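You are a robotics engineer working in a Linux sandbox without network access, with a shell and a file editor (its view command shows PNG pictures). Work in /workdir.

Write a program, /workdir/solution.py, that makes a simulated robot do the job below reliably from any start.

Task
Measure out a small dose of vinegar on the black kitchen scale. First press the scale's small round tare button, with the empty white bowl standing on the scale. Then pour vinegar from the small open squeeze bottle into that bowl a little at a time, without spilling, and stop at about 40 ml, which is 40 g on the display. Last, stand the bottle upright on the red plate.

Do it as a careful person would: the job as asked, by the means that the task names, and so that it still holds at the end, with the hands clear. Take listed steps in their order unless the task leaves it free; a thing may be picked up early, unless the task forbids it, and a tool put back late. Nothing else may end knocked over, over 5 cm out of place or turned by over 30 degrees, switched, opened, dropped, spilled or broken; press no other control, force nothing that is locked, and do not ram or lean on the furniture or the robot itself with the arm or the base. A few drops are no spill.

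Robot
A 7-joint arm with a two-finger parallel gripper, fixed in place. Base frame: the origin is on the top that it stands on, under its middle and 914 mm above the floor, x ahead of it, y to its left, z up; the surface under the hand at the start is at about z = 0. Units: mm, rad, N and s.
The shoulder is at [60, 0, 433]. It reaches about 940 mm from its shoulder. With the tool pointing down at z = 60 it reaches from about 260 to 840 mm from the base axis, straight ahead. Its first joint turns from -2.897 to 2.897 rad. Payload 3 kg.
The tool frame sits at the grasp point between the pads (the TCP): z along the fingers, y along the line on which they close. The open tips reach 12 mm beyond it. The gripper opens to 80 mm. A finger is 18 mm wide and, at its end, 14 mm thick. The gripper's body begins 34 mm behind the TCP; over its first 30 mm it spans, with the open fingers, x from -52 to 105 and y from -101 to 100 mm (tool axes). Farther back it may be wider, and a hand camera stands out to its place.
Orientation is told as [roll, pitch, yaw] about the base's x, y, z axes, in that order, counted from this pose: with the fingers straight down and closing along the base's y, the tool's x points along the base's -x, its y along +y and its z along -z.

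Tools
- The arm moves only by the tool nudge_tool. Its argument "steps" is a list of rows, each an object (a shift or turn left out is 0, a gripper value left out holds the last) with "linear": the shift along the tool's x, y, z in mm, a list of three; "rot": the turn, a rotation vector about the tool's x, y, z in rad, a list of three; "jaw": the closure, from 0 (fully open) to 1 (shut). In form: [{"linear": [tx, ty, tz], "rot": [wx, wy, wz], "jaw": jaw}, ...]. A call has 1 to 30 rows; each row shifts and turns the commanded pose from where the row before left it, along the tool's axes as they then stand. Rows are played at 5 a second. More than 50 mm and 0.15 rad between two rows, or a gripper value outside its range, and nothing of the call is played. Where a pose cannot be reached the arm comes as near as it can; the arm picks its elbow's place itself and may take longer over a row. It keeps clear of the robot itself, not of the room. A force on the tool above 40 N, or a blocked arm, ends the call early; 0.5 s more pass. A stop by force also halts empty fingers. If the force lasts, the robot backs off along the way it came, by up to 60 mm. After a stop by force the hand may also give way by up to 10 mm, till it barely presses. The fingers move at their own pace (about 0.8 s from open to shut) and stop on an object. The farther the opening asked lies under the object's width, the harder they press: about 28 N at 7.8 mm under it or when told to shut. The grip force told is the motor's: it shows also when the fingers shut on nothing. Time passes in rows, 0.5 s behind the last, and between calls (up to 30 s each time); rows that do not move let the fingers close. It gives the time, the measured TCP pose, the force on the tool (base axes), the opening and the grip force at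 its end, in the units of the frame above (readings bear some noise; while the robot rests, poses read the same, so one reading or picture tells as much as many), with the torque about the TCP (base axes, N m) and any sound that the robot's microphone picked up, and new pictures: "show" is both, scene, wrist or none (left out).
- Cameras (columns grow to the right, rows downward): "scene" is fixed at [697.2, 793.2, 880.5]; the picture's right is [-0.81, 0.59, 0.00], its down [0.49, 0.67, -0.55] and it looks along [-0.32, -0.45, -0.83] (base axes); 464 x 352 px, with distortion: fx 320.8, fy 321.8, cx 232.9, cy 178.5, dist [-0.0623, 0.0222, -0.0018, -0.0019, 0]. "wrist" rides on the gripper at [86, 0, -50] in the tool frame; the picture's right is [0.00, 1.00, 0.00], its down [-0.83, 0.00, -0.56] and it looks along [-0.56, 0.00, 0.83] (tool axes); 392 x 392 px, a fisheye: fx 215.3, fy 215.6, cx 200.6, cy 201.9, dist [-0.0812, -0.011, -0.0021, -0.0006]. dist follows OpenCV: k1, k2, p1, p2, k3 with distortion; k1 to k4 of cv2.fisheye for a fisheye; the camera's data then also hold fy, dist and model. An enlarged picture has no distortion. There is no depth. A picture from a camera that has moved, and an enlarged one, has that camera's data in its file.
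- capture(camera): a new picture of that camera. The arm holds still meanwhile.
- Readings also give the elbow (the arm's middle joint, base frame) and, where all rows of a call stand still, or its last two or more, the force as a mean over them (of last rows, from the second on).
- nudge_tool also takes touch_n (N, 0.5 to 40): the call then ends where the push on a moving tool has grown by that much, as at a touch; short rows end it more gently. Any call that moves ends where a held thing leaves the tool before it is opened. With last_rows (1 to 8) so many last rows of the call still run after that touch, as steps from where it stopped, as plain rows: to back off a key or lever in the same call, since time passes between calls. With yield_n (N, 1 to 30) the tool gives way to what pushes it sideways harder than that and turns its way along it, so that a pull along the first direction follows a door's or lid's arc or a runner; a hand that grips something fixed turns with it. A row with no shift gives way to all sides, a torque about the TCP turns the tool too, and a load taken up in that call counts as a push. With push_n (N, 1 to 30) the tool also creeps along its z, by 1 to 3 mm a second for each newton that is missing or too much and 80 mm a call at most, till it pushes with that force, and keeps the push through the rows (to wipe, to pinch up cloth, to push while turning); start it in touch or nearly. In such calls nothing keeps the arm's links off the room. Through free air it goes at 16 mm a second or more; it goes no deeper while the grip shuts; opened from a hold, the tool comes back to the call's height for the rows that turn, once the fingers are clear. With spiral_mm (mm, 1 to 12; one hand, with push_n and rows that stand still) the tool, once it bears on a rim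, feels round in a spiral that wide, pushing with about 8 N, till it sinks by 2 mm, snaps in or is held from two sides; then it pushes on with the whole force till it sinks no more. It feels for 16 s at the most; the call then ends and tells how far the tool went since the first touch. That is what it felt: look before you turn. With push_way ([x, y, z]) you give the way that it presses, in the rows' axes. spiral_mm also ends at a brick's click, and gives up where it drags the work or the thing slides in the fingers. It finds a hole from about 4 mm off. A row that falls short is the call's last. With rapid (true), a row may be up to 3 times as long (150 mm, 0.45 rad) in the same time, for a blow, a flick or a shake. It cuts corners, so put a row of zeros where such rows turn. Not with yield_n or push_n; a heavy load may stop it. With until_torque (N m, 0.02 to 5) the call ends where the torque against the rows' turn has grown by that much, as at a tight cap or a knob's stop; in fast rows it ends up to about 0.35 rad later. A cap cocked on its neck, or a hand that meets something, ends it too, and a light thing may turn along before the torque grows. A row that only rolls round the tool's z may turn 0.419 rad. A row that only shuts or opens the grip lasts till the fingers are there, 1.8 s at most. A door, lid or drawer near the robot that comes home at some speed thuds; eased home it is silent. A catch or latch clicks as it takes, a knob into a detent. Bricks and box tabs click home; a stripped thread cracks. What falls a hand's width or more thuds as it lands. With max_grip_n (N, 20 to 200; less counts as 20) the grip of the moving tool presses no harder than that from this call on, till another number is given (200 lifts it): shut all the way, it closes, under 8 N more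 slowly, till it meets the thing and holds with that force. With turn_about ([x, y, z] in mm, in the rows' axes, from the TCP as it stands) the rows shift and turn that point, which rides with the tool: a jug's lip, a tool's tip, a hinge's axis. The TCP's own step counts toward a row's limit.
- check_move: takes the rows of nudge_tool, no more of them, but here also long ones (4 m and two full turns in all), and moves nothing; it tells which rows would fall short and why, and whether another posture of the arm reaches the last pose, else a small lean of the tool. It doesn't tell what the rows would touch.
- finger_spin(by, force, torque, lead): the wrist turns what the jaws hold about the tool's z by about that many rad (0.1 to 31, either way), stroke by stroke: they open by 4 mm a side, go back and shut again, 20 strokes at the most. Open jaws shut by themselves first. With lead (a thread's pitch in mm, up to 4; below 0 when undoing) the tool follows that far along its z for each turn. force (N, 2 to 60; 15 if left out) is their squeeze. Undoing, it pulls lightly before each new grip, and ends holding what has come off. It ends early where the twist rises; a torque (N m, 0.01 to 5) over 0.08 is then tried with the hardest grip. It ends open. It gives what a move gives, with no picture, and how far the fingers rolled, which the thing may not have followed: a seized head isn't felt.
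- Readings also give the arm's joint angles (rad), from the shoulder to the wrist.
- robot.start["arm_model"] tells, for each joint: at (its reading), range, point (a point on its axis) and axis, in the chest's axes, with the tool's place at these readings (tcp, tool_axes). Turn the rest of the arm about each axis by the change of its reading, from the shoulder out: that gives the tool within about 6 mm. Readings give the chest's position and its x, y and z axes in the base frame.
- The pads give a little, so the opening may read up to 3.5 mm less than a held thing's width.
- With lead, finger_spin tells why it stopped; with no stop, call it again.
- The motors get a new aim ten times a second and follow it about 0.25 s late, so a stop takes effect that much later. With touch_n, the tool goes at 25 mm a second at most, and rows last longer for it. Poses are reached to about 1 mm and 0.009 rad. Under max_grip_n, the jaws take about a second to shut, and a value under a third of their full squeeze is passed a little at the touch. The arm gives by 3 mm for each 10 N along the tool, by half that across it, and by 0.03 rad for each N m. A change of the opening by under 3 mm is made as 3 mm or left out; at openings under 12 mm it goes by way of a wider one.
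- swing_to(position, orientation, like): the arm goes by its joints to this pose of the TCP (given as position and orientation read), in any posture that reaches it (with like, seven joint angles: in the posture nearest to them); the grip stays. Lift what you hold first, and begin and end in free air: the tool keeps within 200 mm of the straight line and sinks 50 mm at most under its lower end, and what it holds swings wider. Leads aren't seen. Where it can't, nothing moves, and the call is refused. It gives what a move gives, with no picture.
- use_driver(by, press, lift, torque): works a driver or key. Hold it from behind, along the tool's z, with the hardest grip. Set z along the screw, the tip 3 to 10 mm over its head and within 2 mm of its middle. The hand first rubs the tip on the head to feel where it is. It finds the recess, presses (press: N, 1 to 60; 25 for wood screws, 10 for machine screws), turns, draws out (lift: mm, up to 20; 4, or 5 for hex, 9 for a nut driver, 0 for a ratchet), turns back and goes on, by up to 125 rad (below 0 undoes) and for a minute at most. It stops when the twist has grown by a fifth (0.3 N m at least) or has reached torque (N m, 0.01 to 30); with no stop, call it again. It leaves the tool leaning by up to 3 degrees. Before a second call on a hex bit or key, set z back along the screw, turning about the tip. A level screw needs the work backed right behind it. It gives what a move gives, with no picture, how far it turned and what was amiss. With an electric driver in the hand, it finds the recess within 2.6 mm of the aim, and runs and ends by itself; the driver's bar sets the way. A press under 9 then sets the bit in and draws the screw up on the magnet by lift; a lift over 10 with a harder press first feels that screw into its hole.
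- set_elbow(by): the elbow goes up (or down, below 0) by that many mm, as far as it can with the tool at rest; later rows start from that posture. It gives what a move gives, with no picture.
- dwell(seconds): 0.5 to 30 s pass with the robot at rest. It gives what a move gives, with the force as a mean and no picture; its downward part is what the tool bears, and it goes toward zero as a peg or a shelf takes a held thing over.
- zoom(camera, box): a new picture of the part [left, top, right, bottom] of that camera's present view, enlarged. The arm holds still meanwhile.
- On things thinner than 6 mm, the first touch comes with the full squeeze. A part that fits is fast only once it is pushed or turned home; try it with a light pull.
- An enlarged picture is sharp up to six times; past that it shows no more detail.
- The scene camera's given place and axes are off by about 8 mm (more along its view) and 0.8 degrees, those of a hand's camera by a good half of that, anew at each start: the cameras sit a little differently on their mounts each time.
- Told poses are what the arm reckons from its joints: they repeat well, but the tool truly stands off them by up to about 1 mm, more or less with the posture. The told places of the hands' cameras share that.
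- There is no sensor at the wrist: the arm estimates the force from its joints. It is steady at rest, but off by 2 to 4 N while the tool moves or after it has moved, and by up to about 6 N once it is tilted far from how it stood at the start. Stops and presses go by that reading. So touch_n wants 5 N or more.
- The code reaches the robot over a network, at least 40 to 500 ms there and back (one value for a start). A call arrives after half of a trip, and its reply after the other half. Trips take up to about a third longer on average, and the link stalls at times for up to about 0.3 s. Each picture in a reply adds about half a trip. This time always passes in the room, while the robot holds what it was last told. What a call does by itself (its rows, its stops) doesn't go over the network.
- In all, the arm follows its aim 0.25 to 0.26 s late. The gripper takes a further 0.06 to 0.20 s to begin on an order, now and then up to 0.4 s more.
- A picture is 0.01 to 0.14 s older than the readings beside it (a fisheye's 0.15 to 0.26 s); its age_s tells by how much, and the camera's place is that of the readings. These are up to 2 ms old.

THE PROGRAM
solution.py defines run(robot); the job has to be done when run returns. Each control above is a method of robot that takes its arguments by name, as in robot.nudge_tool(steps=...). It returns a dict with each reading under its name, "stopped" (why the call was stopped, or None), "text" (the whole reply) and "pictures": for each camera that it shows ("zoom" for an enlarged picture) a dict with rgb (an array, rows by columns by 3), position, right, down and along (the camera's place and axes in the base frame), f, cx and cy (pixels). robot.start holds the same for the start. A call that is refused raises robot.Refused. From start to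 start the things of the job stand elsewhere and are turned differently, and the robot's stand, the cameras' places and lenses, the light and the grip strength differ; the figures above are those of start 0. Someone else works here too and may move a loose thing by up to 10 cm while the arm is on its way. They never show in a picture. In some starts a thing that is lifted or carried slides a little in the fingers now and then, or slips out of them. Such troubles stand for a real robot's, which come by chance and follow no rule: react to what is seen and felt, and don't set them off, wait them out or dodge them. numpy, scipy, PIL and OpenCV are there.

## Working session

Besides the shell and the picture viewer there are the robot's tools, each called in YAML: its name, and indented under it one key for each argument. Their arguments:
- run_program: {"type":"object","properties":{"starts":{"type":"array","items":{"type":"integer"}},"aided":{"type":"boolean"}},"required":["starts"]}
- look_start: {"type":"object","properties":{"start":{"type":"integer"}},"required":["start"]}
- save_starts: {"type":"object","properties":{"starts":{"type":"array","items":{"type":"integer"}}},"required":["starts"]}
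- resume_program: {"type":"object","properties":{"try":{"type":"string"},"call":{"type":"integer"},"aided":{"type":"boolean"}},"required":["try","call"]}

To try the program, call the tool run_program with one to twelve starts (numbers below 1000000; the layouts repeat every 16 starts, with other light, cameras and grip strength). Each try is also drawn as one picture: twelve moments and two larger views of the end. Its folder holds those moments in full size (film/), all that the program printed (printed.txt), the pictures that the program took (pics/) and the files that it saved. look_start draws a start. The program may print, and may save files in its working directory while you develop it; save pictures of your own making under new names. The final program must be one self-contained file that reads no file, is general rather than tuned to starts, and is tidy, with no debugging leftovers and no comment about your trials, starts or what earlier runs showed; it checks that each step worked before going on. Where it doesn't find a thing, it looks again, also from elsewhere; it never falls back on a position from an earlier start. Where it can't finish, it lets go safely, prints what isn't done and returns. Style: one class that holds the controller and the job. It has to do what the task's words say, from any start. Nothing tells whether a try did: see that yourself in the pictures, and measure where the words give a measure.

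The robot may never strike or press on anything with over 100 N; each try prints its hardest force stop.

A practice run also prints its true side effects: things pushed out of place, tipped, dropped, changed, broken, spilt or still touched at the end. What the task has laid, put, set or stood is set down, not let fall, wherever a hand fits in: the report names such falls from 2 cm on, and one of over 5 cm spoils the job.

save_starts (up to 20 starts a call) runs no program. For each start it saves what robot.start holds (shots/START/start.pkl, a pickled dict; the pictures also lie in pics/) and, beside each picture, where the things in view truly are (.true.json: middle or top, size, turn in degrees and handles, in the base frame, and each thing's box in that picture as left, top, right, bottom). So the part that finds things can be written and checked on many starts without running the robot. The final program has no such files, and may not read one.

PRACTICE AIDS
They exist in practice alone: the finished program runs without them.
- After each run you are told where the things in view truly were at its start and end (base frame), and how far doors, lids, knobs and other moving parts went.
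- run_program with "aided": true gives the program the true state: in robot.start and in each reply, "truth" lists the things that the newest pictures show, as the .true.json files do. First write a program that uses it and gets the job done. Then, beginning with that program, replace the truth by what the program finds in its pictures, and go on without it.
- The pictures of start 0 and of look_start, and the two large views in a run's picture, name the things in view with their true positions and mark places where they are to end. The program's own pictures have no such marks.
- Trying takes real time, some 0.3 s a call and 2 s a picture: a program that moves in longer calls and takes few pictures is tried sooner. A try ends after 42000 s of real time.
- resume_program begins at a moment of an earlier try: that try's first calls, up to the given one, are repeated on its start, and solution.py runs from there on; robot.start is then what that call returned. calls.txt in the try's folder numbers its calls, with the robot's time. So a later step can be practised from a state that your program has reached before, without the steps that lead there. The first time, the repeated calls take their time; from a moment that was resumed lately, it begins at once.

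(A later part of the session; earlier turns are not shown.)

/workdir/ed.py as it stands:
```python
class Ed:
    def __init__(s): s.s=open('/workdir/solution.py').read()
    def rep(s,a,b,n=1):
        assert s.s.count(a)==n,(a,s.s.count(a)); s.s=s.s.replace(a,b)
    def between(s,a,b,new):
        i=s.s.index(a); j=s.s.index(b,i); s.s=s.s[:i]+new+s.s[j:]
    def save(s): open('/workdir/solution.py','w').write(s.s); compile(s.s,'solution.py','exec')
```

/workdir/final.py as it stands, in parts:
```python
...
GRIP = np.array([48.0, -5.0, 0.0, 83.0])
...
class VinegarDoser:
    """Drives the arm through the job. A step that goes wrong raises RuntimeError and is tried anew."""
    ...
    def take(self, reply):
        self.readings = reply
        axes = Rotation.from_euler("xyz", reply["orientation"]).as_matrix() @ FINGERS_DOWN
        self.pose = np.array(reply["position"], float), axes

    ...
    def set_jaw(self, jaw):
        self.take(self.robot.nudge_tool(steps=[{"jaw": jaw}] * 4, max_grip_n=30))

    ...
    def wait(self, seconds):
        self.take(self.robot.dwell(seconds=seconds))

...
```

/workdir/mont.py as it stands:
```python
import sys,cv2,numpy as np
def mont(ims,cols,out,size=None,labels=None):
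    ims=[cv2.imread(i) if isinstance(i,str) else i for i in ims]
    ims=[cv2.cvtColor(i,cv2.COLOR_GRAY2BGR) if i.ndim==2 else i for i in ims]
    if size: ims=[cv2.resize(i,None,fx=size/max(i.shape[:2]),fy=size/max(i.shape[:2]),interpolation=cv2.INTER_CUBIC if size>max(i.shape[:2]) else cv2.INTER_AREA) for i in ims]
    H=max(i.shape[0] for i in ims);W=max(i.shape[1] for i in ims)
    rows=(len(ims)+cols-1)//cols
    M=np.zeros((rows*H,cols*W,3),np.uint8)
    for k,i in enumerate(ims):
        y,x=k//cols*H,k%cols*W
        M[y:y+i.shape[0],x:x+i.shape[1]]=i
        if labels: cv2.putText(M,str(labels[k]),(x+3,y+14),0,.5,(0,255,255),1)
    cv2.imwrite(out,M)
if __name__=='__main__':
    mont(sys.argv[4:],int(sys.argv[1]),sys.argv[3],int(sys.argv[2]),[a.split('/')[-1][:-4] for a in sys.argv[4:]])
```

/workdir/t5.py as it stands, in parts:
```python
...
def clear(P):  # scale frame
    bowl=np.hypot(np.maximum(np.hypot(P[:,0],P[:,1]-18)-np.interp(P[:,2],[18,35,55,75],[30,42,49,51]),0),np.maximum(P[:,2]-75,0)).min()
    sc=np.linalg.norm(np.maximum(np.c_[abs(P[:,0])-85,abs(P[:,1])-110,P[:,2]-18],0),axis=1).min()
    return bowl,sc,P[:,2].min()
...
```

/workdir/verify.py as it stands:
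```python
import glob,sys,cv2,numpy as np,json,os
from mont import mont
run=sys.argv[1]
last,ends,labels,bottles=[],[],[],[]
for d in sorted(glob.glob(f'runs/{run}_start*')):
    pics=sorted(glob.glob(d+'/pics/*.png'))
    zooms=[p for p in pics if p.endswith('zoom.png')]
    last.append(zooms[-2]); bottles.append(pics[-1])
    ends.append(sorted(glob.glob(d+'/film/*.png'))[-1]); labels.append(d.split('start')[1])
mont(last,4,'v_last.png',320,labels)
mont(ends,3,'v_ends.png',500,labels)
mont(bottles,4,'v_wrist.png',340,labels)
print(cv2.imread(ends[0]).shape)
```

run_program:
  starts: [136,137,138,139,140,141,142,143,144,145,146,147]

```text
start 136: the program ran to its end; ended at 193 s after 147 calls; force stops 0; side effects: none; picture: runs/037_start136/film.png
truly, at the start (base frame, mm): kitchen scale tare button middle [631.0, 628.0, 19.0], slid to -0.0 (shut 0.0, open 2.0); vinegar squeeze bottle middle [449.0, 357.0, 58.0], turned -98.0 degrees; small white bowl middle [517.0, 655.0, 46.0], turned 45.0 degrees; red side plate middle [236.0, 494.0, 14.0], turned 156.0 degrees; kitchen tongs middle [-140.0, 524.0, 98.0], turned 45.0 degrees; kitchen tongs arm middle [-162.0, 537.0, 98.0], turned to -0.0 degrees (shut 0.0, open 7.0); lid middle [223.0, 873.0, 264.0], turned 45.0 degrees; chicken cutlet middle [-231.0, 604.0, 75.0]; walnut chopping board middle [-192.0, 617.0, 29.0], turned 46.0 degrees; upper sheet pan middle [-285.0, 507.0, 79.0], turned 45.0 degrees; lower sheet pan middle [-285.0, 507.0, 72.0], turned 45.0 degrees; chicken cutlet middle [-298.0, 524.0, 74.0]
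truly, at the end (base frame, mm): kitchen scale tare button middle [631.0, 628.0, 19.0], slid to -0.0 (shut 0.0, open 2.0); vinegar squeeze bottle middle [233.0, 496.0, 63.0], turned -73.0 degrees; small white bowl middle [517.0, 655.0, 46.0], turned 45.0 degrees; red side plate middle [236.0, 494.0, 14.0], turned 156.0 degrees; dial middle [325.0, 721.0, 48.0], turned to 0.0 degrees (shut 0.0, open 355.0); kitchen scale middle [530.0, 643.0, 9.0], turned 49.0 degrees; kitchen timer middle [325.0, 721.0, 17.0], turned 35.0 degrees
truly, parts that move: kitchen scale tare button slides from 0 (shut) to 2 (open) mm: -0 at the start, -0 to 1.9 on the way, -0 at the end; kitchen tongs arm turns from 0 (shut) to 7 (open) degrees: -0 at the start, -0 to -0 on the way, -0 at the end; dial turns from 0 (shut) to 355 (open) degrees: 0 at the start, 0 to 0 on the way, 0 at the end; pan unit top drawer slides from 0 (shut) to 460 (open) mm: 0 at the start, 0 to 0 on the way, 0 at the end; induction plate heat dial turns from 210 (shut) to 0 (open) degrees: 210 at the start, 210 to 210 on the way, 210 at the end
The scale is tared.
Done: 39 g are in the bowl and the bottle stands on the plate.

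start 137: the program ran to its end; ended at 194 s after 147 calls; force stops 0; side effects: none; picture: runs/037_start137/film.png
truly, at the start (base frame, mm): kitchen scale tare button middle [631.0, 628.0, 19.0], slid to -0.0 (shut 0.0, open 2.0); vinegar squeeze bottle middle [334.0, 370.0, 58.0], turned 67.0 degrees; small white bowl middle [517.0, 655.0, 46.0], turned 45.0 degrees; red side plate middle [291.0, 538.0, 14.0], turned 54.0 degrees
truly, at the end (base frame, mm): kitchen scale tare button middle [631.0, 629.0, 19.0], slid to -0.0 (shut 0.0, open 2.0); vinegar squeeze bottle middle [293.0, 535.0, 63.0], turned 80.0 degrees; small white bowl middle [517.0, 655.0, 46.0], turned 45.0 degrees; red side plate middle [291.0, 538.0, 14.0], turned 54.0 degrees; kitchen scale middle [530.0, 643.0, 9.0], turned 49.0 degrees; dial middle [325.0, 721.0, 48.0], turned to 0.0 degrees (shut 0.0, open 355.0); kitchen timer middle [325.0, 721.0, 17.0], turned 35.0 degrees
truly, parts that move: kitchen scale tare button slides from 0 (shut) to 2 (open) mm: -0 at the start, -0 to 0.9 on the way, -0 at the end; dial turns from 0 (shut) to 355 (open) degrees: 0 at the start, 0 to 0 on the way, 0 at the end; induction plate heat dial turns from 210 (shut) to 0 (open) degrees: 210 at the start, 210 to 210 on the way, 210 at the end
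The scale is tared.
Done: 40 g are in the bowl and the bottle stands on the plate.

start 138: the program ran to its end; ended at 193 s after 151 calls; force stops 0; side effects: none; picture: runs/037_start138/film.png
truly, at the start (base frame, mm): kitchen scale tare button middle [561.0, 558.0, 19.0], slid to -0.0 (shut 0.0, open 2.0); vinegar squeeze bottle middle [458.0, 371.0, 58.0], turned 90.0 degrees; small white bowl middle [446.0, 585.0, 46.0], turned 45.0 degrees; red side plate middle [258.0, 392.0, 14.0], turned -57.0 degrees
truly, at the end (base frame, mm): kitchen scale tare button middle [561.0, 558.0, 19.0], slid to -0.0 (shut 0.0, open 2.0); vinegar squeeze bottle middle [261.0, 390.0, 63.0], turned 107.0 degrees; small white bowl middle [446.0, 585.0, 46.0], turned 45.0 degrees; red side plate middle [258.0, 392.0, 14.0], turned -57.0 degrees; kitchen scale middle [460.0, 573.0, 9.0], turned 49.0 degrees; dial middle [255.0, 651.0, 48.0], turned to 0.0 degrees (shut 0.0, open 355.0); kitchen timer middle [255.0, 651.0, 17.0], turned 35.0 degrees
truly, parts that move: kitchen scale tare button slides from 0 (shut) to 2 (open) mm: -0 at the start, -0 to 1.6 on the way, -0 at the end; dial turns from 0 (shut) to 355 (open) degrees: 0 at the start, 0 to 0 on the way, 0 at the end; pan unit top drawer slides from 0 (shut) to 460 (open) mm: 0 at the start, 0 to 0 on the way, 0 at the end; induction plate heat dial turns from 210 (shut) to 0 (open) degrees: 210 at the start, 210 to 210 on the way, 210 at the end
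The scale is tared.
Done: 40 g are in the bowl and the bottle stands on the plate.

start 139: the program ran to its end; ended at 178 s after 152 calls; force stops 1, the hardest at 44 N; side effects: none; picture: runs/037_start139/film.png
truly, at the start (base frame, mm): kitchen scale tare button middle [561.0, 558.0, 19.0], slid to -0.0 (shut 0.0, open 2.0); vinegar squeeze bottle middle [397.0, 276.0, 58.0], turned 155.0 degrees; small white bowl middle [446.0, 584.0, 46.0], turned 45.0 degrees; red side plate middle [291.0, 404.0, 14.0], turned -64.0 degrees
truly, at the end (base frame, mm): kitchen scale tare button middle [561.0, 558.0, 19.0], slid to -0.0 (shut 0.0, open 2.0); vinegar squeeze bottle middle [291.0, 402.0, 63.0], turned 175.0 degrees; small white bowl middle [446.0, 584.0, 46.0], turned 45.0 degrees; red side plate middle [291.0, 404.0, 14.0], turned -64.0 degrees; kitchen scale middle [460.0, 573.0, 9.0], turned 49.0 degrees; dial middle [255.0, 650.0, 48.0], turned to 0.0 degrees (shut 0.0, open 355.0); kitchen timer middle [255.0, 650.0, 17.0], turned 35.0 degrees
truly, parts that move: kitchen scale tare button slides from 0 (shut) to 2 (open) mm: -0 at the start, -0 to 1.6 on the way, -0 at the end; dial turns from 0 (shut) to 355 (open) degrees: 0 at the start, 0 to 0 on the way, 0 at the end; pan unit top drawer slides from 0 (shut) to 460 (open) mm: 0 at the start, 0 to 0 on the way, 0 at the end; induction plate heat dial turns from 210 (shut) to 0 (open) degrees: 210 at the start, 210 to 210 on the way, 210 at the end
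The scale is tared.
Done: 41 g are in the bowl and the bottle stands on the plate.

start 140: the program ran to its end; ended at 180 s after 150 calls; force stops 0; side effects: none; picture: runs/037_start140/film.png
truly, at the start (base frame, mm): kitchen scale tare button middle [631.0, 628.0, 19.0], slid to -0.0 (shut 0.0, open 2.0); vinegar squeeze bottle middle [497.0, 364.0, 58.0], turned -6.0 degrees; small white bowl middle [517.0, 655.0, 46.0], turned 45.0 degrees; red side plate middle [318.0, 474.0, 14.0], turned -72.0 degrees
truly, at the end (base frame, mm): kitchen scale tare button middle [632.0, 629.0, 19.0], slid to -0.0 (shut 0.0, open 2.0); vinegar squeeze bottle middle [319.0, 475.0, 63.0], turned 23.0 degrees; small white bowl middle [517.0, 655.0, 46.0], turned 45.0 degrees; red side plate middle [318.0, 474.0, 14.0], turned -72.0 degrees; kitchen scale middle [531.0, 643.0, 9.0], turned 49.0 degrees; dial middle [325.0, 721.0, 48.0], turned to 0.0 degrees (shut 0.0, open 355.0); kitchen timer middle [325.0, 721.0, 17.0], turned 35.0 degrees
truly, parts that move: kitchen scale tare button slides from 0 (shut) to 2 (open) mm: -0 at the start, -0 to 1.1 on the way, -0 at the end; dial turns from 0 (shut) to 355 (open) degrees: 0 at the start, 0 to 0 on the way, 0 at the end; pan unit top drawer slides from 0 (shut) to 460 (open) mm: 0 at the start, 0 to 0 on the way, 0 at the end; induction plate heat dial turns from 210 (shut) to 0 (open) degrees: 210 at the start, 210 to 210 on the way, 210 at the end
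The scale is tared.
Done: 39 g are in the bowl and the bottle stands on the plate.

start 141: the program ran to its end; ended at 203 s after 163 calls; force stops 0; side effects: none; picture: runs/037_start141/film.png
truly, at the start (base frame, mm): kitchen scale tare button middle [791.0, -2.0, 19.0], slid to -0.0 (shut 0.0, open 2.0); vinegar squeeze bottle middle [447.0, -64.0, 58.0], turned 51.0 degrees; small white bowl middle [729.0, 98.0, 46.0], turned 0.0 degrees; red side plate middle [500.0, 124.0, 14.0], turned 102.0 degrees
truly, at the end (base frame, mm): kitchen scale tare button middle [791.0, -2.0, 19.0], slid to -0.0 (shut 0.0, open 2.0); vinegar squeeze bottle middle [503.0, 130.0, 63.0], turned 76.0 degrees; small white bowl middle [729.0, 98.0, 46.0], turned 0.0 degrees; red side plate middle [500.0, 124.0, 14.0], turned 102.0 degrees; kitchen scale middle [730.0, 80.0, 9.0], turned 4.0 degrees; dial middle [640.0, 280.0, 48.0], turned to 0.0 degrees (shut 0.0, open 355.0); kitchen timer middle [640.0, 280.0, 17.0], turned -10.0 degrees
truly, parts that move: kitchen scale tare button slides from 0 (shut) to 2 (open) mm: -0 at the start, -0 to 1 on the way, -0 at the end; dial turns from 0 (shut) to 355 (open) degrees: 0 at the start, 0 to 0 on the way, 0 at the end; pan unit top drawer slides from 0 (shut) to 460 (open) mm: 0 at the start, 0 to 0 on the way, 0 at the end; induction plate heat dial turns from 210 (shut) to 0 (open) degrees: 210 at the start, 210 to 210 on the way, 210 at the end
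The scale is tared.
Done: 40 g are in the bowl and the bottle stands on the plate.

start 142: the program ran to its end; ended at 183 s after 164 calls; force stops 0; side effects: none; picture: runs/037_start142/film.png
truly, at the start (base frame, mm): kitchen scale tare button middle [631.0, 628.0, 19.0], slid to -0.0 (shut 0.0, open 2.0); vinegar squeeze bottle middle [350.0, 407.0, 58.0], turned -121.0 degrees; small white bowl middle [517.0, 655.0, 46.0], turned 45.0 degrees; red side plate middle [211.0, 349.0, 14.0], turned -132.0 degrees
truly, at the end (base frame, mm): kitchen scale tare button middle [631.0, 629.0, 19.0], slid to -0.0 (shut 0.0, open 2.0); vinegar squeeze bottle middle [217.0, 344.0, 63.0], turned -116.0 degrees; small white bowl middle [517.0, 655.0, 46.0], turned 45.0 degrees; red side plate middle [211.0, 349.0, 14.0], turned -132.0 degrees
truly, parts that move: kitchen scale tare button slides from 0 (shut) to 2 (open) mm: -0 at the start, -0 to 1.7 on the way, -0 at the end; dial turns from 0 (shut) to 355 (open) degrees: 0 at the start, 0 to 0 on the way, 0 at the end; induction plate heat dial turns from 210 (shut) to 0 (open) degrees: 210 at the start, 210 to 210 on the way, 210 at the end
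The scale is tared.
Done: 40 g are in the bowl and the bottle stands on the plate.

start 143: the program ran to its end; ended at 199 s after 149 calls; force stops 0; side effects: none; picture: runs/037_start143/film.png
truly, at the start (base frame, mm): kitchen scale tare button middle [631.0, 628.0, 19.0], slid to -0.0 (shut 0.0, open 2.0); vinegar squeeze bottle middle [371.0, 419.0, 58.0], turned 27.0 degrees; small white bowl middle [517.0, 655.0, 46.0], turned 45.0 degrees; red side plate middle [252.0, 281.0, 14.0], turned 163.0 degrees
truly, at the end (base frame, mm): kitchen scale tare button middle [631.0, 629.0, 19.0], slid to -0.0 (shut 0.0, open 2.0); vinegar squeeze bottle middle [253.0, 281.0, 63.0], turned 28.0 degrees; small white bowl middle [517.0, 655.0, 46.0], turned 45.0 degrees; red side plate middle [252.0, 281.0, 14.0], turned 163.0 degrees
truly, parts that move: kitchen scale tare button slides from 0 (shut) to 2 (open) mm: -0 at the start, -0 to 2 on the way, -0 at the end; dial turns from 0 (shut) to 355 (open) degrees: 0 at the start, 0 to 0 on the way, 0 at the end; pan unit top drawer slides from 0 (shut) to 460 (open) mm: 0 at the start, 0 to 0 on the way, 0 at the end; induction plate heat dial turns from 210 (shut) to 0 (open) degrees: 210 at the start, 210 to 210 on the way, 210 at the end
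The scale is tared.
Done: 41 g are in the bowl and the bottle stands on the plate.

start 144: the program ran to its end; ended at 252 s after 157 calls; force stops 0; side effects: none; picture: runs/037_start144/film.png
truly, at the start (base frame, mm): kitchen scale tare button middle [631.0, 629.0, 19.0], slid to -0.0 (shut 0.0, open 2.0); vinegar squeeze bottle middle [551.0, 414.0, 58.0], turned 133.0 degrees; small white bowl middle [517.0, 655.0, 46.0], turned 45.0 degrees; red side plate middle [342.0, 326.0, 14.0], turned -175.0 degrees; kitchen scale middle [530.0, 643.0, 9.0], turned 49.0 degrees; dial middle [325.0, 721.0, 48.0], turned to 0.0 degrees (shut 0.0, open 355.0)
truly, at the end (base frame, mm): kitchen scale tare button middle [631.0, 629.0, 19.0], slid to -0.0 (shut 0.0, open 2.0); vinegar squeeze bottle middle [340.0, 329.0, 63.0], turned 154.0 degrees; small white bowl middle [517.0, 655.0, 46.0], turned 45.0 degrees; red side plate middle [342.0, 326.0, 14.0], turned -175.0 degrees
truly, parts that move: kitchen scale tare button slides from 0 (shut) to 2 (open) mm: -0 at the start, -0 to 1.4 on the way, -0 at the end; dial turns from 0 (shut) to 355 (open) degrees: 0 at the start, 0 to 0 on the way, 0 at the end; pan unit top drawer slides from 0 (shut) to 460 (open) mm: 0 at the start, 0 to 0 on the way, 0 at the end; induction plate heat dial turns from 210 (shut) to 0 (open) degrees: 210 at the start, 210 to 210 on the way, 210 at the end
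The scale is tared.
Done: 39 g are in the bowl and the bottle stands on the plate.

start 145: the program ran to its end; ended at 203 s after 151 calls; force stops 0; side effects: none; picture: runs/037_start145/film.png
truly, at the start (base frame, mm): kitchen scale tare button middle [631.0, 628.0, 19.0], slid to -0.0 (shut 0.0, open 2.0); vinegar squeeze bottle middle [384.0, 456.0, 58.0], turned -170.0 degrees; small white bowl middle [517.0, 655.0, 46.0], turned 45.0 degrees; red side plate middle [113.0, 352.0, 14.0], turned -170.0 degrees; lid middle [223.0, 873.0, 264.0], turned 45.0 degrees; kitchen tongs middle [-140.0, 524.0, 98.0], turned 45.0 degrees
truly, at the end (base frame, mm): kitchen scale tare button middle [631.0, 629.0, 19.0], slid to -0.0 (shut 0.0, open 2.0); vinegar squeeze bottle middle [114.0, 353.0, 63.0], turned -143.0 degrees; small white bowl middle [517.0, 655.0, 46.0], turned 45.0 degrees; red side plate middle [113.0, 352.0, 14.0], turned -170.0 degrees
truly, parts that move: kitchen scale tare button slides from 0 (shut) to 2 (open) mm: -0 at the start, -0 to 1.2 on the way, -0 at the end; dial turns from 0 (shut) to 355 (open) degrees: 0 at the start, 0 to 0 on the way, 0 at the end; pan unit top drawer slides from 0 (shut) to 460 (open) mm: 0 at the start, 0 to 0 on the way, 0 at the end; induction plate heat dial turns from 210 (shut) to 0 (open) degrees: 210 at the start, 210 to 210 on the way, 210 at the end; kitchen tongs arm turns from 0 (shut) to 7 (open) degrees: -0 at the start, -0 to -0 on the way, -0 at the end
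The scale is tared.
Done: 39 g are in the bowl and the bottle stands on the plate.

start 146: the program ran to its end; ended at 215 s after 150 calls; force stops 0; side effects: none; picture: runs/037_start146/film.png
truly, at the start (base frame, mm): kitchen scale tare button middle [667.0, 593.0, 19.0], slid to -0.0 (shut 0.0, open 2.0); vinegar squeeze bottle middle [634.0, 429.0, 58.0], turned 146.0 degrees; small white bowl middle [552.0, 620.0, 46.0], turned 45.0 degrees; red side plate middle [325.0, 251.0, 14.0], turned 106.0 degrees; kitchen tongs middle [-104.0, 489.0, 98.0], turned 45.0 degrees; dial middle [361.0, 686.0, 48.0], turned to 0.0 degrees (shut 0.0, open 355.0); kitchen tongs arm middle [-127.0, 502.0, 98.0], turned to -0.0 degrees (shut 0.0, open 7.0); kitchen timer middle [361.0, 686.0, 17.0], turned 35.0 degrees; lid middle [258.0, 838.0, 264.0], turned 45.0 degrees
truly, at the end (base frame, mm): kitchen scale tare button middle [667.0, 593.0, 19.0], slid to -0.0 (shut 0.0, open 2.0); vinegar squeeze bottle middle [327.0, 247.0, 63.0], turned 152.0 degrees; small white bowl middle [552.0, 620.0, 46.0], turned 45.0 degrees; red side plate middle [325.0, 251.0, 14.0], turned 106.0 degrees
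truly, parts that move: kitchen scale tare button slides from 0 (shut) to 2 (open) mm: -0 at the start, -0 to 1.7 on the way, -0 at the end; dial turns from 0 (shut) to 355 (open) degrees: 0 at the start, 0 to 0 on the way, 0 at the end; kitchen tongs arm turns from 0 (shut) to 7 (open) degrees: -0 at the start, -0 to -0 on the way, -0 at the end; pan unit top drawer slides from 0 (shut) to 460 (open) mm: 0 at the start, 0 to 0 on the way, 0 at the end; induction plate heat dial turns from 210 (shut) to 0 (open) degrees: 210 at the start, 210 to 210 on the way, 210 at the end
The scale is tared.
Done: 39 g are in the bowl and the bottle stands on the plate.

start 147: the program ran to its end; ended at 183 s after 142 calls; force stops 0; side effects: none; picture: runs/037_start147/film.png
truly, at the start (base frame, mm): kitchen scale tare button middle [631.0, 628.0, 19.0], slid to -0.0 (shut 0.0, open 2.0); vinegar squeeze bottle middle [453.0, 344.0, 58.0], turned -42.0 degrees; small white bowl middle [517.0, 655.0, 46.0], turned 45.0 degrees; red side plate middle [241.0, 439.0, 14.0], turned 68.0 degrees
truly, at the end (base frame, mm): kitchen scale tare button middle [632.0, 629.0, 19.0], slid to -0.0 (shut 0.0, open 2.0); vinegar squeeze bottle middle [247.0, 441.0, 63.0], turned -6.0 degrees; small white bowl middle [517.0, 655.0, 46.0], turned 45.0 degrees; red side plate middle [241.0, 439.0, 14.0], turned 68.0 degrees; dial middle [325.0, 721.0, 48.0], turned to 0.0 degrees (shut 0.0, open 355.0); kitchen scale middle [531.0, 644.0, 9.0], turned 49.0 degrees; kitchen timer middle [325.0, 721.0, 17.0], turned 35.0 degrees
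truly, parts that move: kitchen scale tare button slides from 0 (shut) to 2 (open) mm: -0 at the start, -0 to 1.6 on the way, -0 at the end; dial turns from 0 (shut) to 355 (open) degrees: 0 at the start, 0 to 0 on the way, 0 at the end; pan unit top drawer slides from 0 (shut) to 460 (open) mm: 0 at the start, 0 to 0 on the way, 0 at the end; induction plate heat dial turns from 210 (shut) to 0 (open) degrees: 210 at the start, 210 to 210 on the way, 210 at the end; kitchen tongs arm turns from 0 (shut) to 7 (open) degrees: -0 at the start, -0 to -0 on the way, -0 at the end
The scale is tared.
Done: 41 g are in the bowl and the bottle stands on the plate.
```

```bash
cd /workdir && python3 verify.py 037 && for s in 139 138; do echo == $s; sed -n 19,30p runs/037_start$s/calls.txt | tr '\n' ';'; echo; tail -18 runs/037_start$s/calls.txt | tr '\n' ';'; echo; done; grep -v "nudge_tool$\|zoom$\|capture$\|dwell$\|check_move$" runs/037_start139/calls.txt; cat runs/037_start139/printed.txt
```

```text
(400, 640, 3)
== 139
19 28.3 s check_move;20 34.3 s nudge_tool;21 34.3 s zoom;22 37.6 s nudge_tool;23 41.0 s nudge_tool;24 43.4 s nudge_tool;25 45.1 s nudge_tool;26 45.2 s zoom;27 47.4 s dwell;28 47.5 s zoom;29 53.5 s nudge_tool;30 53.6 s zoom;
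135 152.4 s zoom;136 154.6 s dwell;137 154.7 s zoom;138 158.7 s nudge_tool;139 158.8 s check_move;140 162.6 s nudge_tool;141 162.7 s capture;142 162.8 s capture;143 165.7 s nudge_tool;144 165.8 s capture;145 166.0 s capture;146 170.2 s nudge_tool;147 172.9 s nudge_tool;148 173.9 s nudge_tool;149 175.7 s nudge_tool;150 177.8 s nudge_tool;151 177.9 s zoom;152 178.0 s capture;
== 138
19 35.6 s nudge_tool;20 35.7 s zoom;21 39.1 s nudge_tool;22 42.9 s nudge_tool;23 45.3 s nudge_tool;24 47.1 s nudge_tool;25 47.3 s zoom;26 49.5 s dwell;27 49.7 s zoom;28 55.8 s nudge_tool;29 56.0 s zoom;30 56.2 s capture;
134 164.5 s zoom;135 166.7 s dwell;136 166.9 s zoom;137 171.2 s nudge_tool;138 171.4 s check_move;139 175.6 s nudge_tool;140 175.8 s capture;141 176.0 s capture;142 179.1 s nudge_tool;143 179.3 s capture;144 179.5 s capture;145 183.9 s nudge_tool;146 186.7 s nudge_tool;147 188.6 s nudge_tool;148 190.4 s nudge_tool;149 192.9 s nudge_tool;150 193.0 s zoom;151 193.3 s capture;
The scale is tared.
Done: 41 g are in the bowl and the bottle stands on the plate.
```

View /workdir/v_last.png

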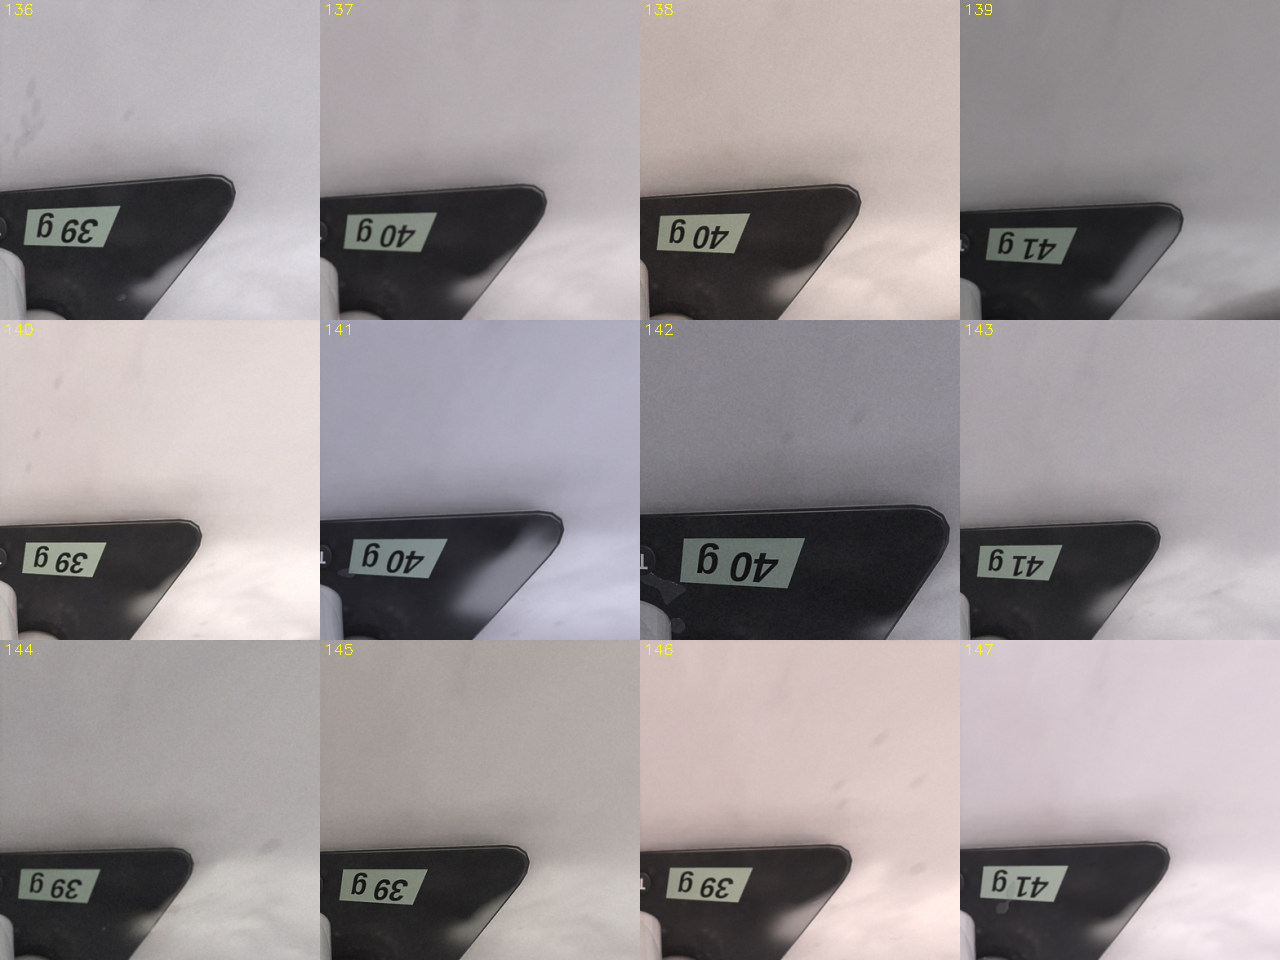

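View /workdir/v_wrist.png

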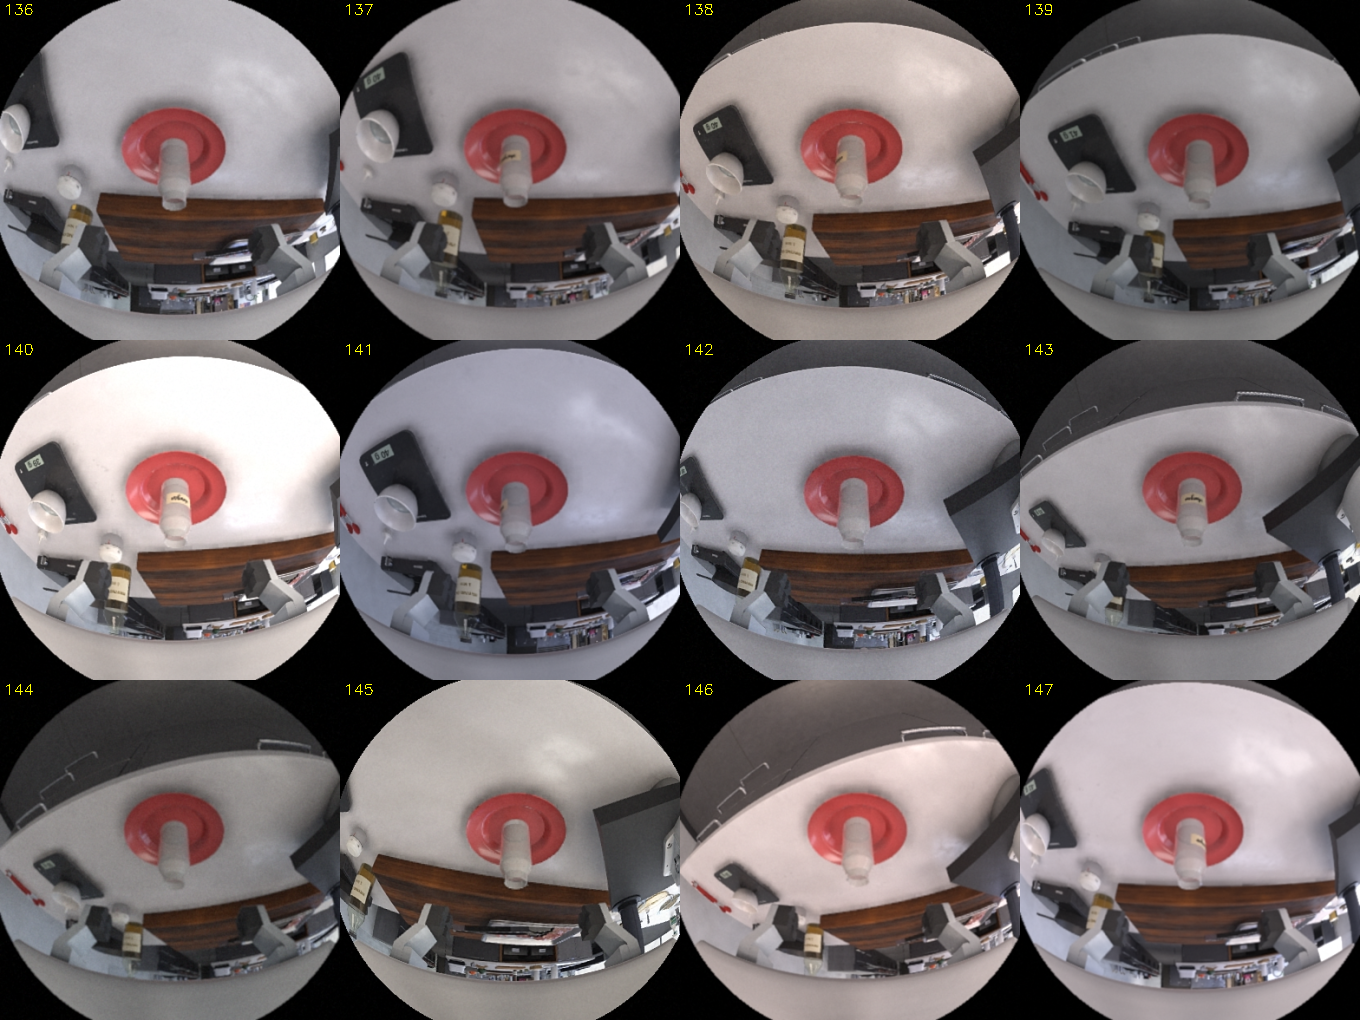

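View /workdir/runs/037_start139/film.png

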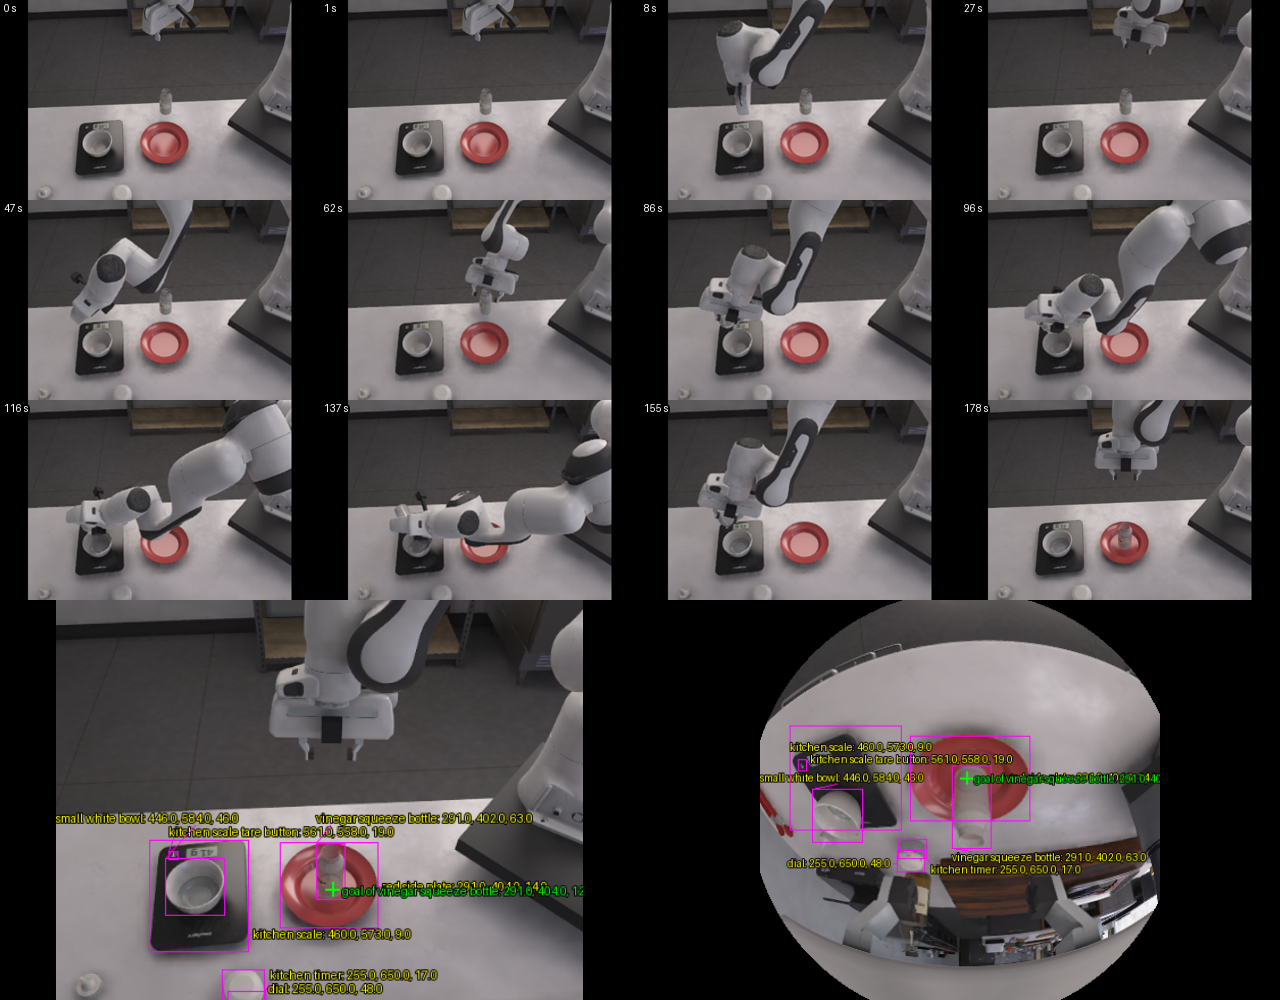

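```bash
cd /workdir && tail -8 runs/027_start109/calls.txt | tr '\n' ';'; echo; for d in runs/03[127]_start*; do tail -6 $d/calls.txt | head -2 | awk '{t[NR]=$2} END {printf "%.1f ", t[2]-t[1]}'; done; echo; cat > solution.py <<'EOF'
def run(robot):
    print(robot.start["text"])
    r = robot.nudge_tool(steps=[{"jaw": 0.0}] * 4, max_grip_n=30)
    print(r["text"])
    r = robot.dwell(seconds=1)
    print(r["text"])
    robot.capture(camera="wrist"); robot.capture(camera="scene")
EOF
```

```text
139 165.4 s capture;140 169.9 s nudge_tool;141 172.9 s nudge_tool;142 173.8 s nudge_tool;143 175.6 s nudge_tool;144 178.0 s nudge_tool;145 178.1 s zoom;146 178.2 s capture;
1.9 1.7 1.8 1.8 2.0 2.1 2.0 1.8 1.6 1.6 1.8 2.0 1.8 1.8 2.0 1.8 1.8 2.0 1.8 0.2 1.8 1.9 0.7 1.8 1.9 1.8 1.9 1.0 1.8 1.8 1.6 1.9 2.2 1.8 1.9 1.8 
```

resume_program:
  try: "037_start139"
  call: 147

```text
start 139: the program ran to its end; ended at 176 s after 4 calls; force stops 1, the hardest at 44 N; side effects: vinegar squeezer is still touched; picture: runs/038_start139/film.png
truly, at the start (base frame, mm): kitchen scale tare button middle [561.0, 558.0, 19.0], slid to -0.0 (shut 0.0, open 2.0); vinegar squeeze bottle middle [397.0, 276.0, 58.0], turned 155.0 degrees; small white bowl middle [446.0, 584.0, 46.0], turned 45.0 degrees; red side plate middle [291.0, 404.0, 14.0], turned -64.0 degrees
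truly, at the end (base frame, mm): kitchen scale tare button middle [561.0, 558.0, 19.0], slid to -0.0 (shut 0.0, open 2.0); vinegar squeeze bottle middle [291.0, 403.0, 63.0], turned 175.0 degrees; small white bowl middle [446.0, 584.0, 46.0], turned 45.0 degrees; red side plate middle [291.0, 404.0, 14.0], turned -64.0 degrees; kitchen scale middle [460.0, 573.0, 9.0], turned 49.0 degrees; dial middle [255.0, 650.0, 48.0], turned to 0.0 degrees (shut 0.0, open 355.0); kitchen timer middle [255.0, 650.0, 17.0], turned 35.0 degrees; frying oil bottle middle [152.0, 803.0, 134.0], turned 45.0 degrees; nozzle cap middle [460.0, 813.0, 23.0], turned 45.0 degrees
truly, parts that move: kitchen scale tare button slides from 0 (shut) to 2 (open) mm: -0 at the start, -0 to 1.6 on the way, -0 at the end; dial turns from 0 (shut) to 355 (open) degrees: 0 at the start, 0 to 0 on the way, 0 at the end; induction plate heat dial turns from 210 (shut) to 0 (open) degrees: 210 at the start, 210 to 210 on the way, 210 at the end
clock: 172.9
position: [290.6, 403.5, 88.9]
orientation: [-0.007, -0.749, 2.279]
contact_force: [1.4, 2.5, 0.7]
moment: [0.06, -0.25, -0.05]
finger_gap: 48.6
finger_force: 28.9
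joint angles: [-0.15, 0.974, 0.887, 2.449, 0.323, 0.113, -2.087]
elbow: [357.1, 20.0, 567.0]
joints allow a turn about the tool's z of: [4.712, -2.618]
chest position: [0.0, -0.0, 433.0]
chest axes: [[1.0, 0.0, 0.0], [0.0, 1.0, 0.0], [0.0, 0.0, 1.0]]
stopped in row 11: the force on the tool changed by as much as was asked; the commanded pose now lies on the row's line, as far along as the tool got
clock: 173.9
position: [291.3, 403.7, 90.5]
orientation: [-0.009, -0.738, 2.281]
contact_force: [2.9, 0.5, 3.5]
mean force: [1.61, 1.6, 2.52]
moment: [0.03, -0.2, -0.03]
finger_gap: 79.6
finger_force: 0.1
joint angles: [-0.143, 0.963, 0.887, 2.452, 0.326, 0.112, -2.08]
elbow: [355.0, 22.0, 571.0]
joints allow a turn about the tool's z of: [4.712, -2.618]
chest position: [0.0, -0.0, 433.0]
chest axes: [[1.0, 0.0, 0.0], [0.0, 1.0, 0.0001], [0.0, -0.0001, 1.0]]
stops so far: 1, the hardest at 44 N
stopped in row 1: the force on the tool passed its limit at 44 N (the readings are from after the stop); the commanded pose is now the measured one
clock: 175.5
position: [291.3, 403.7, 90.4]
orientation: [-0.009, -0.738, 2.281]
contact_force: [2.9, 0.4, 3.7]
mean force: [3.01, 0.42, 3.9]
moment: [0.02, -0.21, -0.03]
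finger_gap: 56.6
finger_force: 0.1
joint angles: [-0.143, 0.963, 0.887, 2.452, 0.326, 0.11, -2.079]
elbow: [355.0, 22.0, 571.0]
chest position: [0.0, -0.0, 433.0]
chest axes: [[1.0, 0.0, 0.0], [0.0, 1.0, 0.0001], [0.0, -0.0001, 1.0]]
stops so far: 1, the hardest at 44 N
```

```bash
cd /workdir && cp final.py solution.py
```

```text
(no output)
```

```bash
cd /workdir && cat > solution.py <<'EOF'
import numpy as np
def show(r):
    print({k: r.get(k) for k in ("clock", "position", "contact_force", "finger_gap", "finger_force", "stopped")})
def run(robot):
    show(robot.start)
    gap = robot.start["finger_gap"]
    jaws = np.linspace(1 - (gap - 4) / 80, 0, 8)
    show(robot.nudge_tool(steps=[{"jaw": float(j)} for j in jaws], max_grip_n=30))
    show(robot.dwell(seconds=1))
EOF
```

```text
(no output)
```

resume_program:
  try: "037_start139"
  call: 147

```text
start 139: the program ran to its end; ended at 177 s after 2 calls; force stops 0; side effects: vinegar squeezer is still touched; picture: runs/039_start139/film.png
truly, at the start (base frame, mm): kitchen scale tare button middle [561.0, 558.0, 19.0], slid to -0.0 (shut 0.0, open 2.0); vinegar squeeze bottle middle [397.0, 276.0, 58.0], turned 155.0 degrees; small white bowl middle [446.0, 584.0, 46.0], turned 45.0 degrees; red side plate middle [291.0, 404.0, 14.0], turned -64.0 degrees
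truly, at the end (base frame, mm): kitchen scale tare button middle [561.0, 558.0, 19.0], slid to -0.0 (shut 0.0, open 2.0); vinegar squeeze bottle middle [291.0, 404.0, 64.0], turned 175.0 degrees; small white bowl middle [446.0, 584.0, 46.0], turned 45.0 degrees; red side plate middle [291.0, 404.0, 14.0], turned -64.0 degrees; kitchen scale middle [460.0, 573.0, 9.0], turned 49.0 degrees; dial middle [255.0, 650.0, 48.0], turned to 0.0 degrees (shut 0.0, open 355.0); kitchen timer middle [255.0, 650.0, 17.0], turned 35.0 degrees; frying oil bottle middle [152.0, 803.0, 134.0], turned 45.0 degrees; nozzle cap middle [460.0, 813.0, 23.0], turned 45.0 degrees
truly, parts that move: kitchen scale tare button slides from 0 (shut) to 2 (open) mm: -0 at the start, -0 to -0 on the way, -0 at the end; dial turns from 0 (shut) to 355 (open) degrees: 0 at the start, 0 to 0 on the way, 0 at the end
{'clock': 172.9, 'position': [290.6, 403.5, 88.9], 'contact_force': [1.4, 2.5, 0.7], 'finger_gap': 48.6, 'finger_force': 28.9, 'stopped': "stopped in row 11: the force on the tool changed by as much as was asked; the commanded pose now lies on the row's line, as far along as the tool got"}
{'clock': 175.3, 'position': [291.6, 403.7, 89.5], 'contact_force': [2.4, 0.6, 3.3], 'finger_gap': 79.6, 'finger_force': 0.1, 'stopped': None}
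{'clock': 176.9, 'position': [291.5, 403.7, 89.4], 'contact_force': [2.2, 0.7, 3.1], 'finger_gap': 79.6, 'finger_force': 0.1, 'stopped': None}
```

resume_program:
  try: "027_start109"
  call: 141

```text
start 109: the program ran to its end; ended at 175 s after 2 calls; force stops 1, the hardest at 58 N; side effects: vinegar squeezer is still touched; picture: runs/040_start109/film.png
truly, at the start (base frame, mm): kitchen scale tare button middle [791.0, -2.0, 19.0], slid to -0.0 (shut 0.0, open 2.0); vinegar squeeze bottle middle [447.0, -64.0, 58.0], turned 51.0 degrees; small white bowl middle [729.0, 98.0, 46.0], turned 0.0 degrees; red side plate middle [500.0, 124.0, 14.0], turned 102.0 degrees
truly, at the end (base frame, mm): kitchen scale tare button middle [791.0, -2.0, 19.0], slid to -0.0 (shut 0.0, open 2.0); vinegar squeeze bottle middle [500.0, 121.0, 63.0], turned 76.0 degrees; small white bowl middle [729.0, 98.0, 46.0], turned 0.0 degrees; red side plate middle [500.0, 124.0, 14.0], turned 102.0 degrees; dial middle [640.0, 280.0, 48.0], turned to 0.0 degrees (shut 0.0, open 355.0); kitchen timer middle [640.0, 280.0, 17.0], turned -10.0 degrees; kitchen scale middle [730.0, 80.0, 9.0], turned 4.0 degrees; frying oil bottle middle [675.0, 460.0, 134.0], turned 0.0 degrees; lid middle [675.0, 460.0, 264.0], turned 0.0 degrees; nozzle cap middle [900.0, 250.0, 23.0], turned 0.0 degrees
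truly, parts that move: kitchen scale tare button slides from 0 (shut) to 2 (open) mm: -0 at the start, -0 to 1.8 on the way, -0 at the end; dial turns from 0 (shut) to 355 (open) degrees: 0 at the start, 0 to 0 on the way, 0 at the end; pan unit top drawer slides from 0 (shut) to 460 (open) mm: 0 at the start, 0 to 0 on the way, 0 at the end; induction plate heat dial turns from 210 (shut) to 0 (open) degrees: 210 at the start, 210 to 210 on the way, 210 at the end
{'clock': 172.9, 'position': [500.1, 122.5, 88.9], 'contact_force': [-0.7, 3.5, 2.4], 'finger_gap': 49.0, 'finger_force': 29.4, 'stopped': "stopped in row 12: the force on the tool changed by as much as was asked; the commanded pose now lies on the row's line, as far along as the tool got"}
{'clock': 173.8, 'position': [500.2, 122.1, 89.9], 'contact_force': [0.1, 1.6, 4.9], 'finger_gap': 58.9, 'finger_force': 0.0, 'stopped': 'stopped in row 2: the force on the tool passed its limit at 58 N (the readings are from after the stop); the commanded pose is now the measured one'}
{'clock': 175.4, 'position': [500.2, 121.8, 89.7], 'contact_force': [0.2, 2.1, 4.9], 'finger_gap': 53.9, 'finger_force': 0.1, 'stopped': None}
```

```bash
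cd /workdir && cp final.py solution.py
```

```text
(no output)
```

```bash
cd /workdir && cmp solution.py final.py && cp final.py final_v2.py && python3 - <<'EOF'
from ed import Ed
e=Ed()
e.rep('''        self.take(self.robot.nudge_tool(steps=[{"jaw": jaw}] * 4, max_grip_n=30))

    def release(self):
        """Opens the fingers and lifts them clear."""
        self.grip, self.tilt = None, 0.0
        self.set_jaw(0.0)
''','''        """Drives the fingers and tells whether they ran to the end; a jolt halts them."""
        self.take(self.robot.nudge_tool(steps=[{"jaw": jaw}] * 4, max_grip_n=30))
        if self.readings["stopped"]:
            self.aim = self.pose
        return not self.readings["stopped"]

    def release(self):
        """Opens the fingers and lifts them clear."""
        if not any(self.set_jaw(0.0) and self.readings["finger_gap"] > 70 for _ in range(3)):
            raise RuntimeError("the fingers do not open")
        self.grip, self.tilt = None, 0.0
''')
e.save()
EOF
cp solution.py final.py; cat >> solution.py <<'EOF'


def run(robot):
    R = VinegarDoser(robot)
    R.grip = GRIP
    R.release()
    R.wait(1)
    print(R.readings["finger_gap"], R.readings["position"], R.readings["stopped"])
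    robot.capture(camera="wrist")
EOF
```

```text
(no output)
```

resume_program:
  try: "037_start139"
  call: 147

```text
start 139: the program ran to its end; ended at 178 s after 6 calls; force stops 0; side effects: none; picture: runs/041_start139/film.png
truly, at the start (base frame, mm): kitchen scale tare button middle [561.0, 558.0, 19.0], slid to -0.0 (shut 0.0, open 2.0); vinegar squeeze bottle middle [397.0, 276.0, 58.0], turned 155.0 degrees; small white bowl middle [446.0, 584.0, 46.0], turned 45.0 degrees; red side plate middle [291.0, 404.0, 14.0], turned -64.0 degrees
truly, at the end (base frame, mm): kitchen scale tare button middle [561.0, 558.0, 19.0], slid to -0.0 (shut 0.0, open 2.0); vinegar squeeze bottle middle [291.0, 403.0, 63.0], turned 175.0 degrees; small white bowl middle [446.0, 584.0, 46.0], turned 45.0 degrees; red side plate middle [291.0, 404.0, 14.0], turned -64.0 degrees; dial middle [255.0, 650.0, 48.0], turned to 0.0 degrees (shut 0.0, open 355.0); kitchen scale middle [460.0, 573.0, 9.0], turned 49.0 degrees; kitchen timer middle [255.0, 650.0, 17.0], turned 35.0 degrees; frying oil bottle middle [152.0, 803.0, 134.0], turned 45.0 degrees; lid middle [152.0, 803.0, 264.0], turned 45.0 degrees
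truly, parts that move: kitchen scale tare button slides from 0 (shut) to 2 (open) mm: -0 at the start, -0 to -0 on the way, -0 at the end; dial turns from 0 (shut) to 355 (open) degrees: 0 at the start, 0 to 0 on the way, 0 at the end
79.6 [290.7, 404.0, 168.0] None
```

resume_program:
  try: "027_start109"
  call: 141

```text
start 109: the program ran to its end; ended at 180 s after 7 calls; force stops 1, the hardest at 57 N; side effects: none; picture: runs/042_start109/film.png
truly, at the start (base frame, mm): kitchen scale tare button middle [791.0, -2.0, 19.0], slid to -0.0 (shut 0.0, open 2.0); vinegar squeeze bottle middle [447.0, -64.0, 58.0], turned 51.0 degrees; small white bowl middle [729.0, 98.0, 46.0], turned 0.0 degrees; red side plate middle [500.0, 124.0, 14.0], turned 102.0 degrees
truly, at the end (base frame, mm): kitchen scale tare button middle [791.0, -2.0, 19.0], slid to -0.0 (shut 0.0, open 2.0); vinegar squeeze bottle middle [500.0, 121.0, 63.0], turned 76.0 degrees; small white bowl middle [729.0, 98.0, 46.0], turned 0.0 degrees; red side plate middle [500.0, 124.0, 14.0], turned 102.0 degrees; dial middle [640.0, 280.0, 48.0], turned to 0.0 degrees (shut 0.0, open 355.0); kitchen timer middle [640.0, 280.0, 17.0], turned -10.0 degrees; kitchen scale middle [730.0, 80.0, 9.0], turned 4.0 degrees; frying oil bottle middle [675.0, 460.0, 134.0], turned 0.0 degrees; lid middle [675.0, 460.0, 264.0], turned 0.0 degrees; nozzle cap middle [900.0, 250.0, 23.0], turned 0.0 degrees
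truly, parts that move: kitchen scale tare button slides from 0 (shut) to 2 (open) mm: -0 at the start, -0 to -0 on the way, -0 at the end; dial turns from 0 (shut) to 355 (open) degrees: 0 at the start, 0 to 0 on the way, 0 at the end
80.0 [500.0, 122.9, 169.0] None
```

```bash
cd /workdir && cp final.py solution.py && tail -n 8 runs/04[12]_*/calls.txt
```

```text
==> runs/041_start139/calls.txt <==
146 170.2 s nudge_tool
147 172.9 s nudge_tool
148 173.0 s capture
149 173.1 s capture
150 175.0 s nudge_tool
151 176.8 s nudge_tool
152 178.3 s dwell
153 178.4 s capture

==> runs/042_start109/calls.txt <==
141 172.9 s nudge_tool
142 173.0 s capture
143 173.1 s capture
144 174.1 s nudge_tool
145 176.3 s nudge_tool
146 178.1 s nudge_tool
147 179.7 s dwell
148 179.8 s capture
```

```bash
cd /workdir && cmp solution.py final.py && tail -4 solution.py && grep -n -i "dbg\|truth\|pickle\|open(" solution.py; awk 'length>120' solution.py | wc -l
```

```text
def run(robot):
    VinegarDoser(robot).run()
0
```

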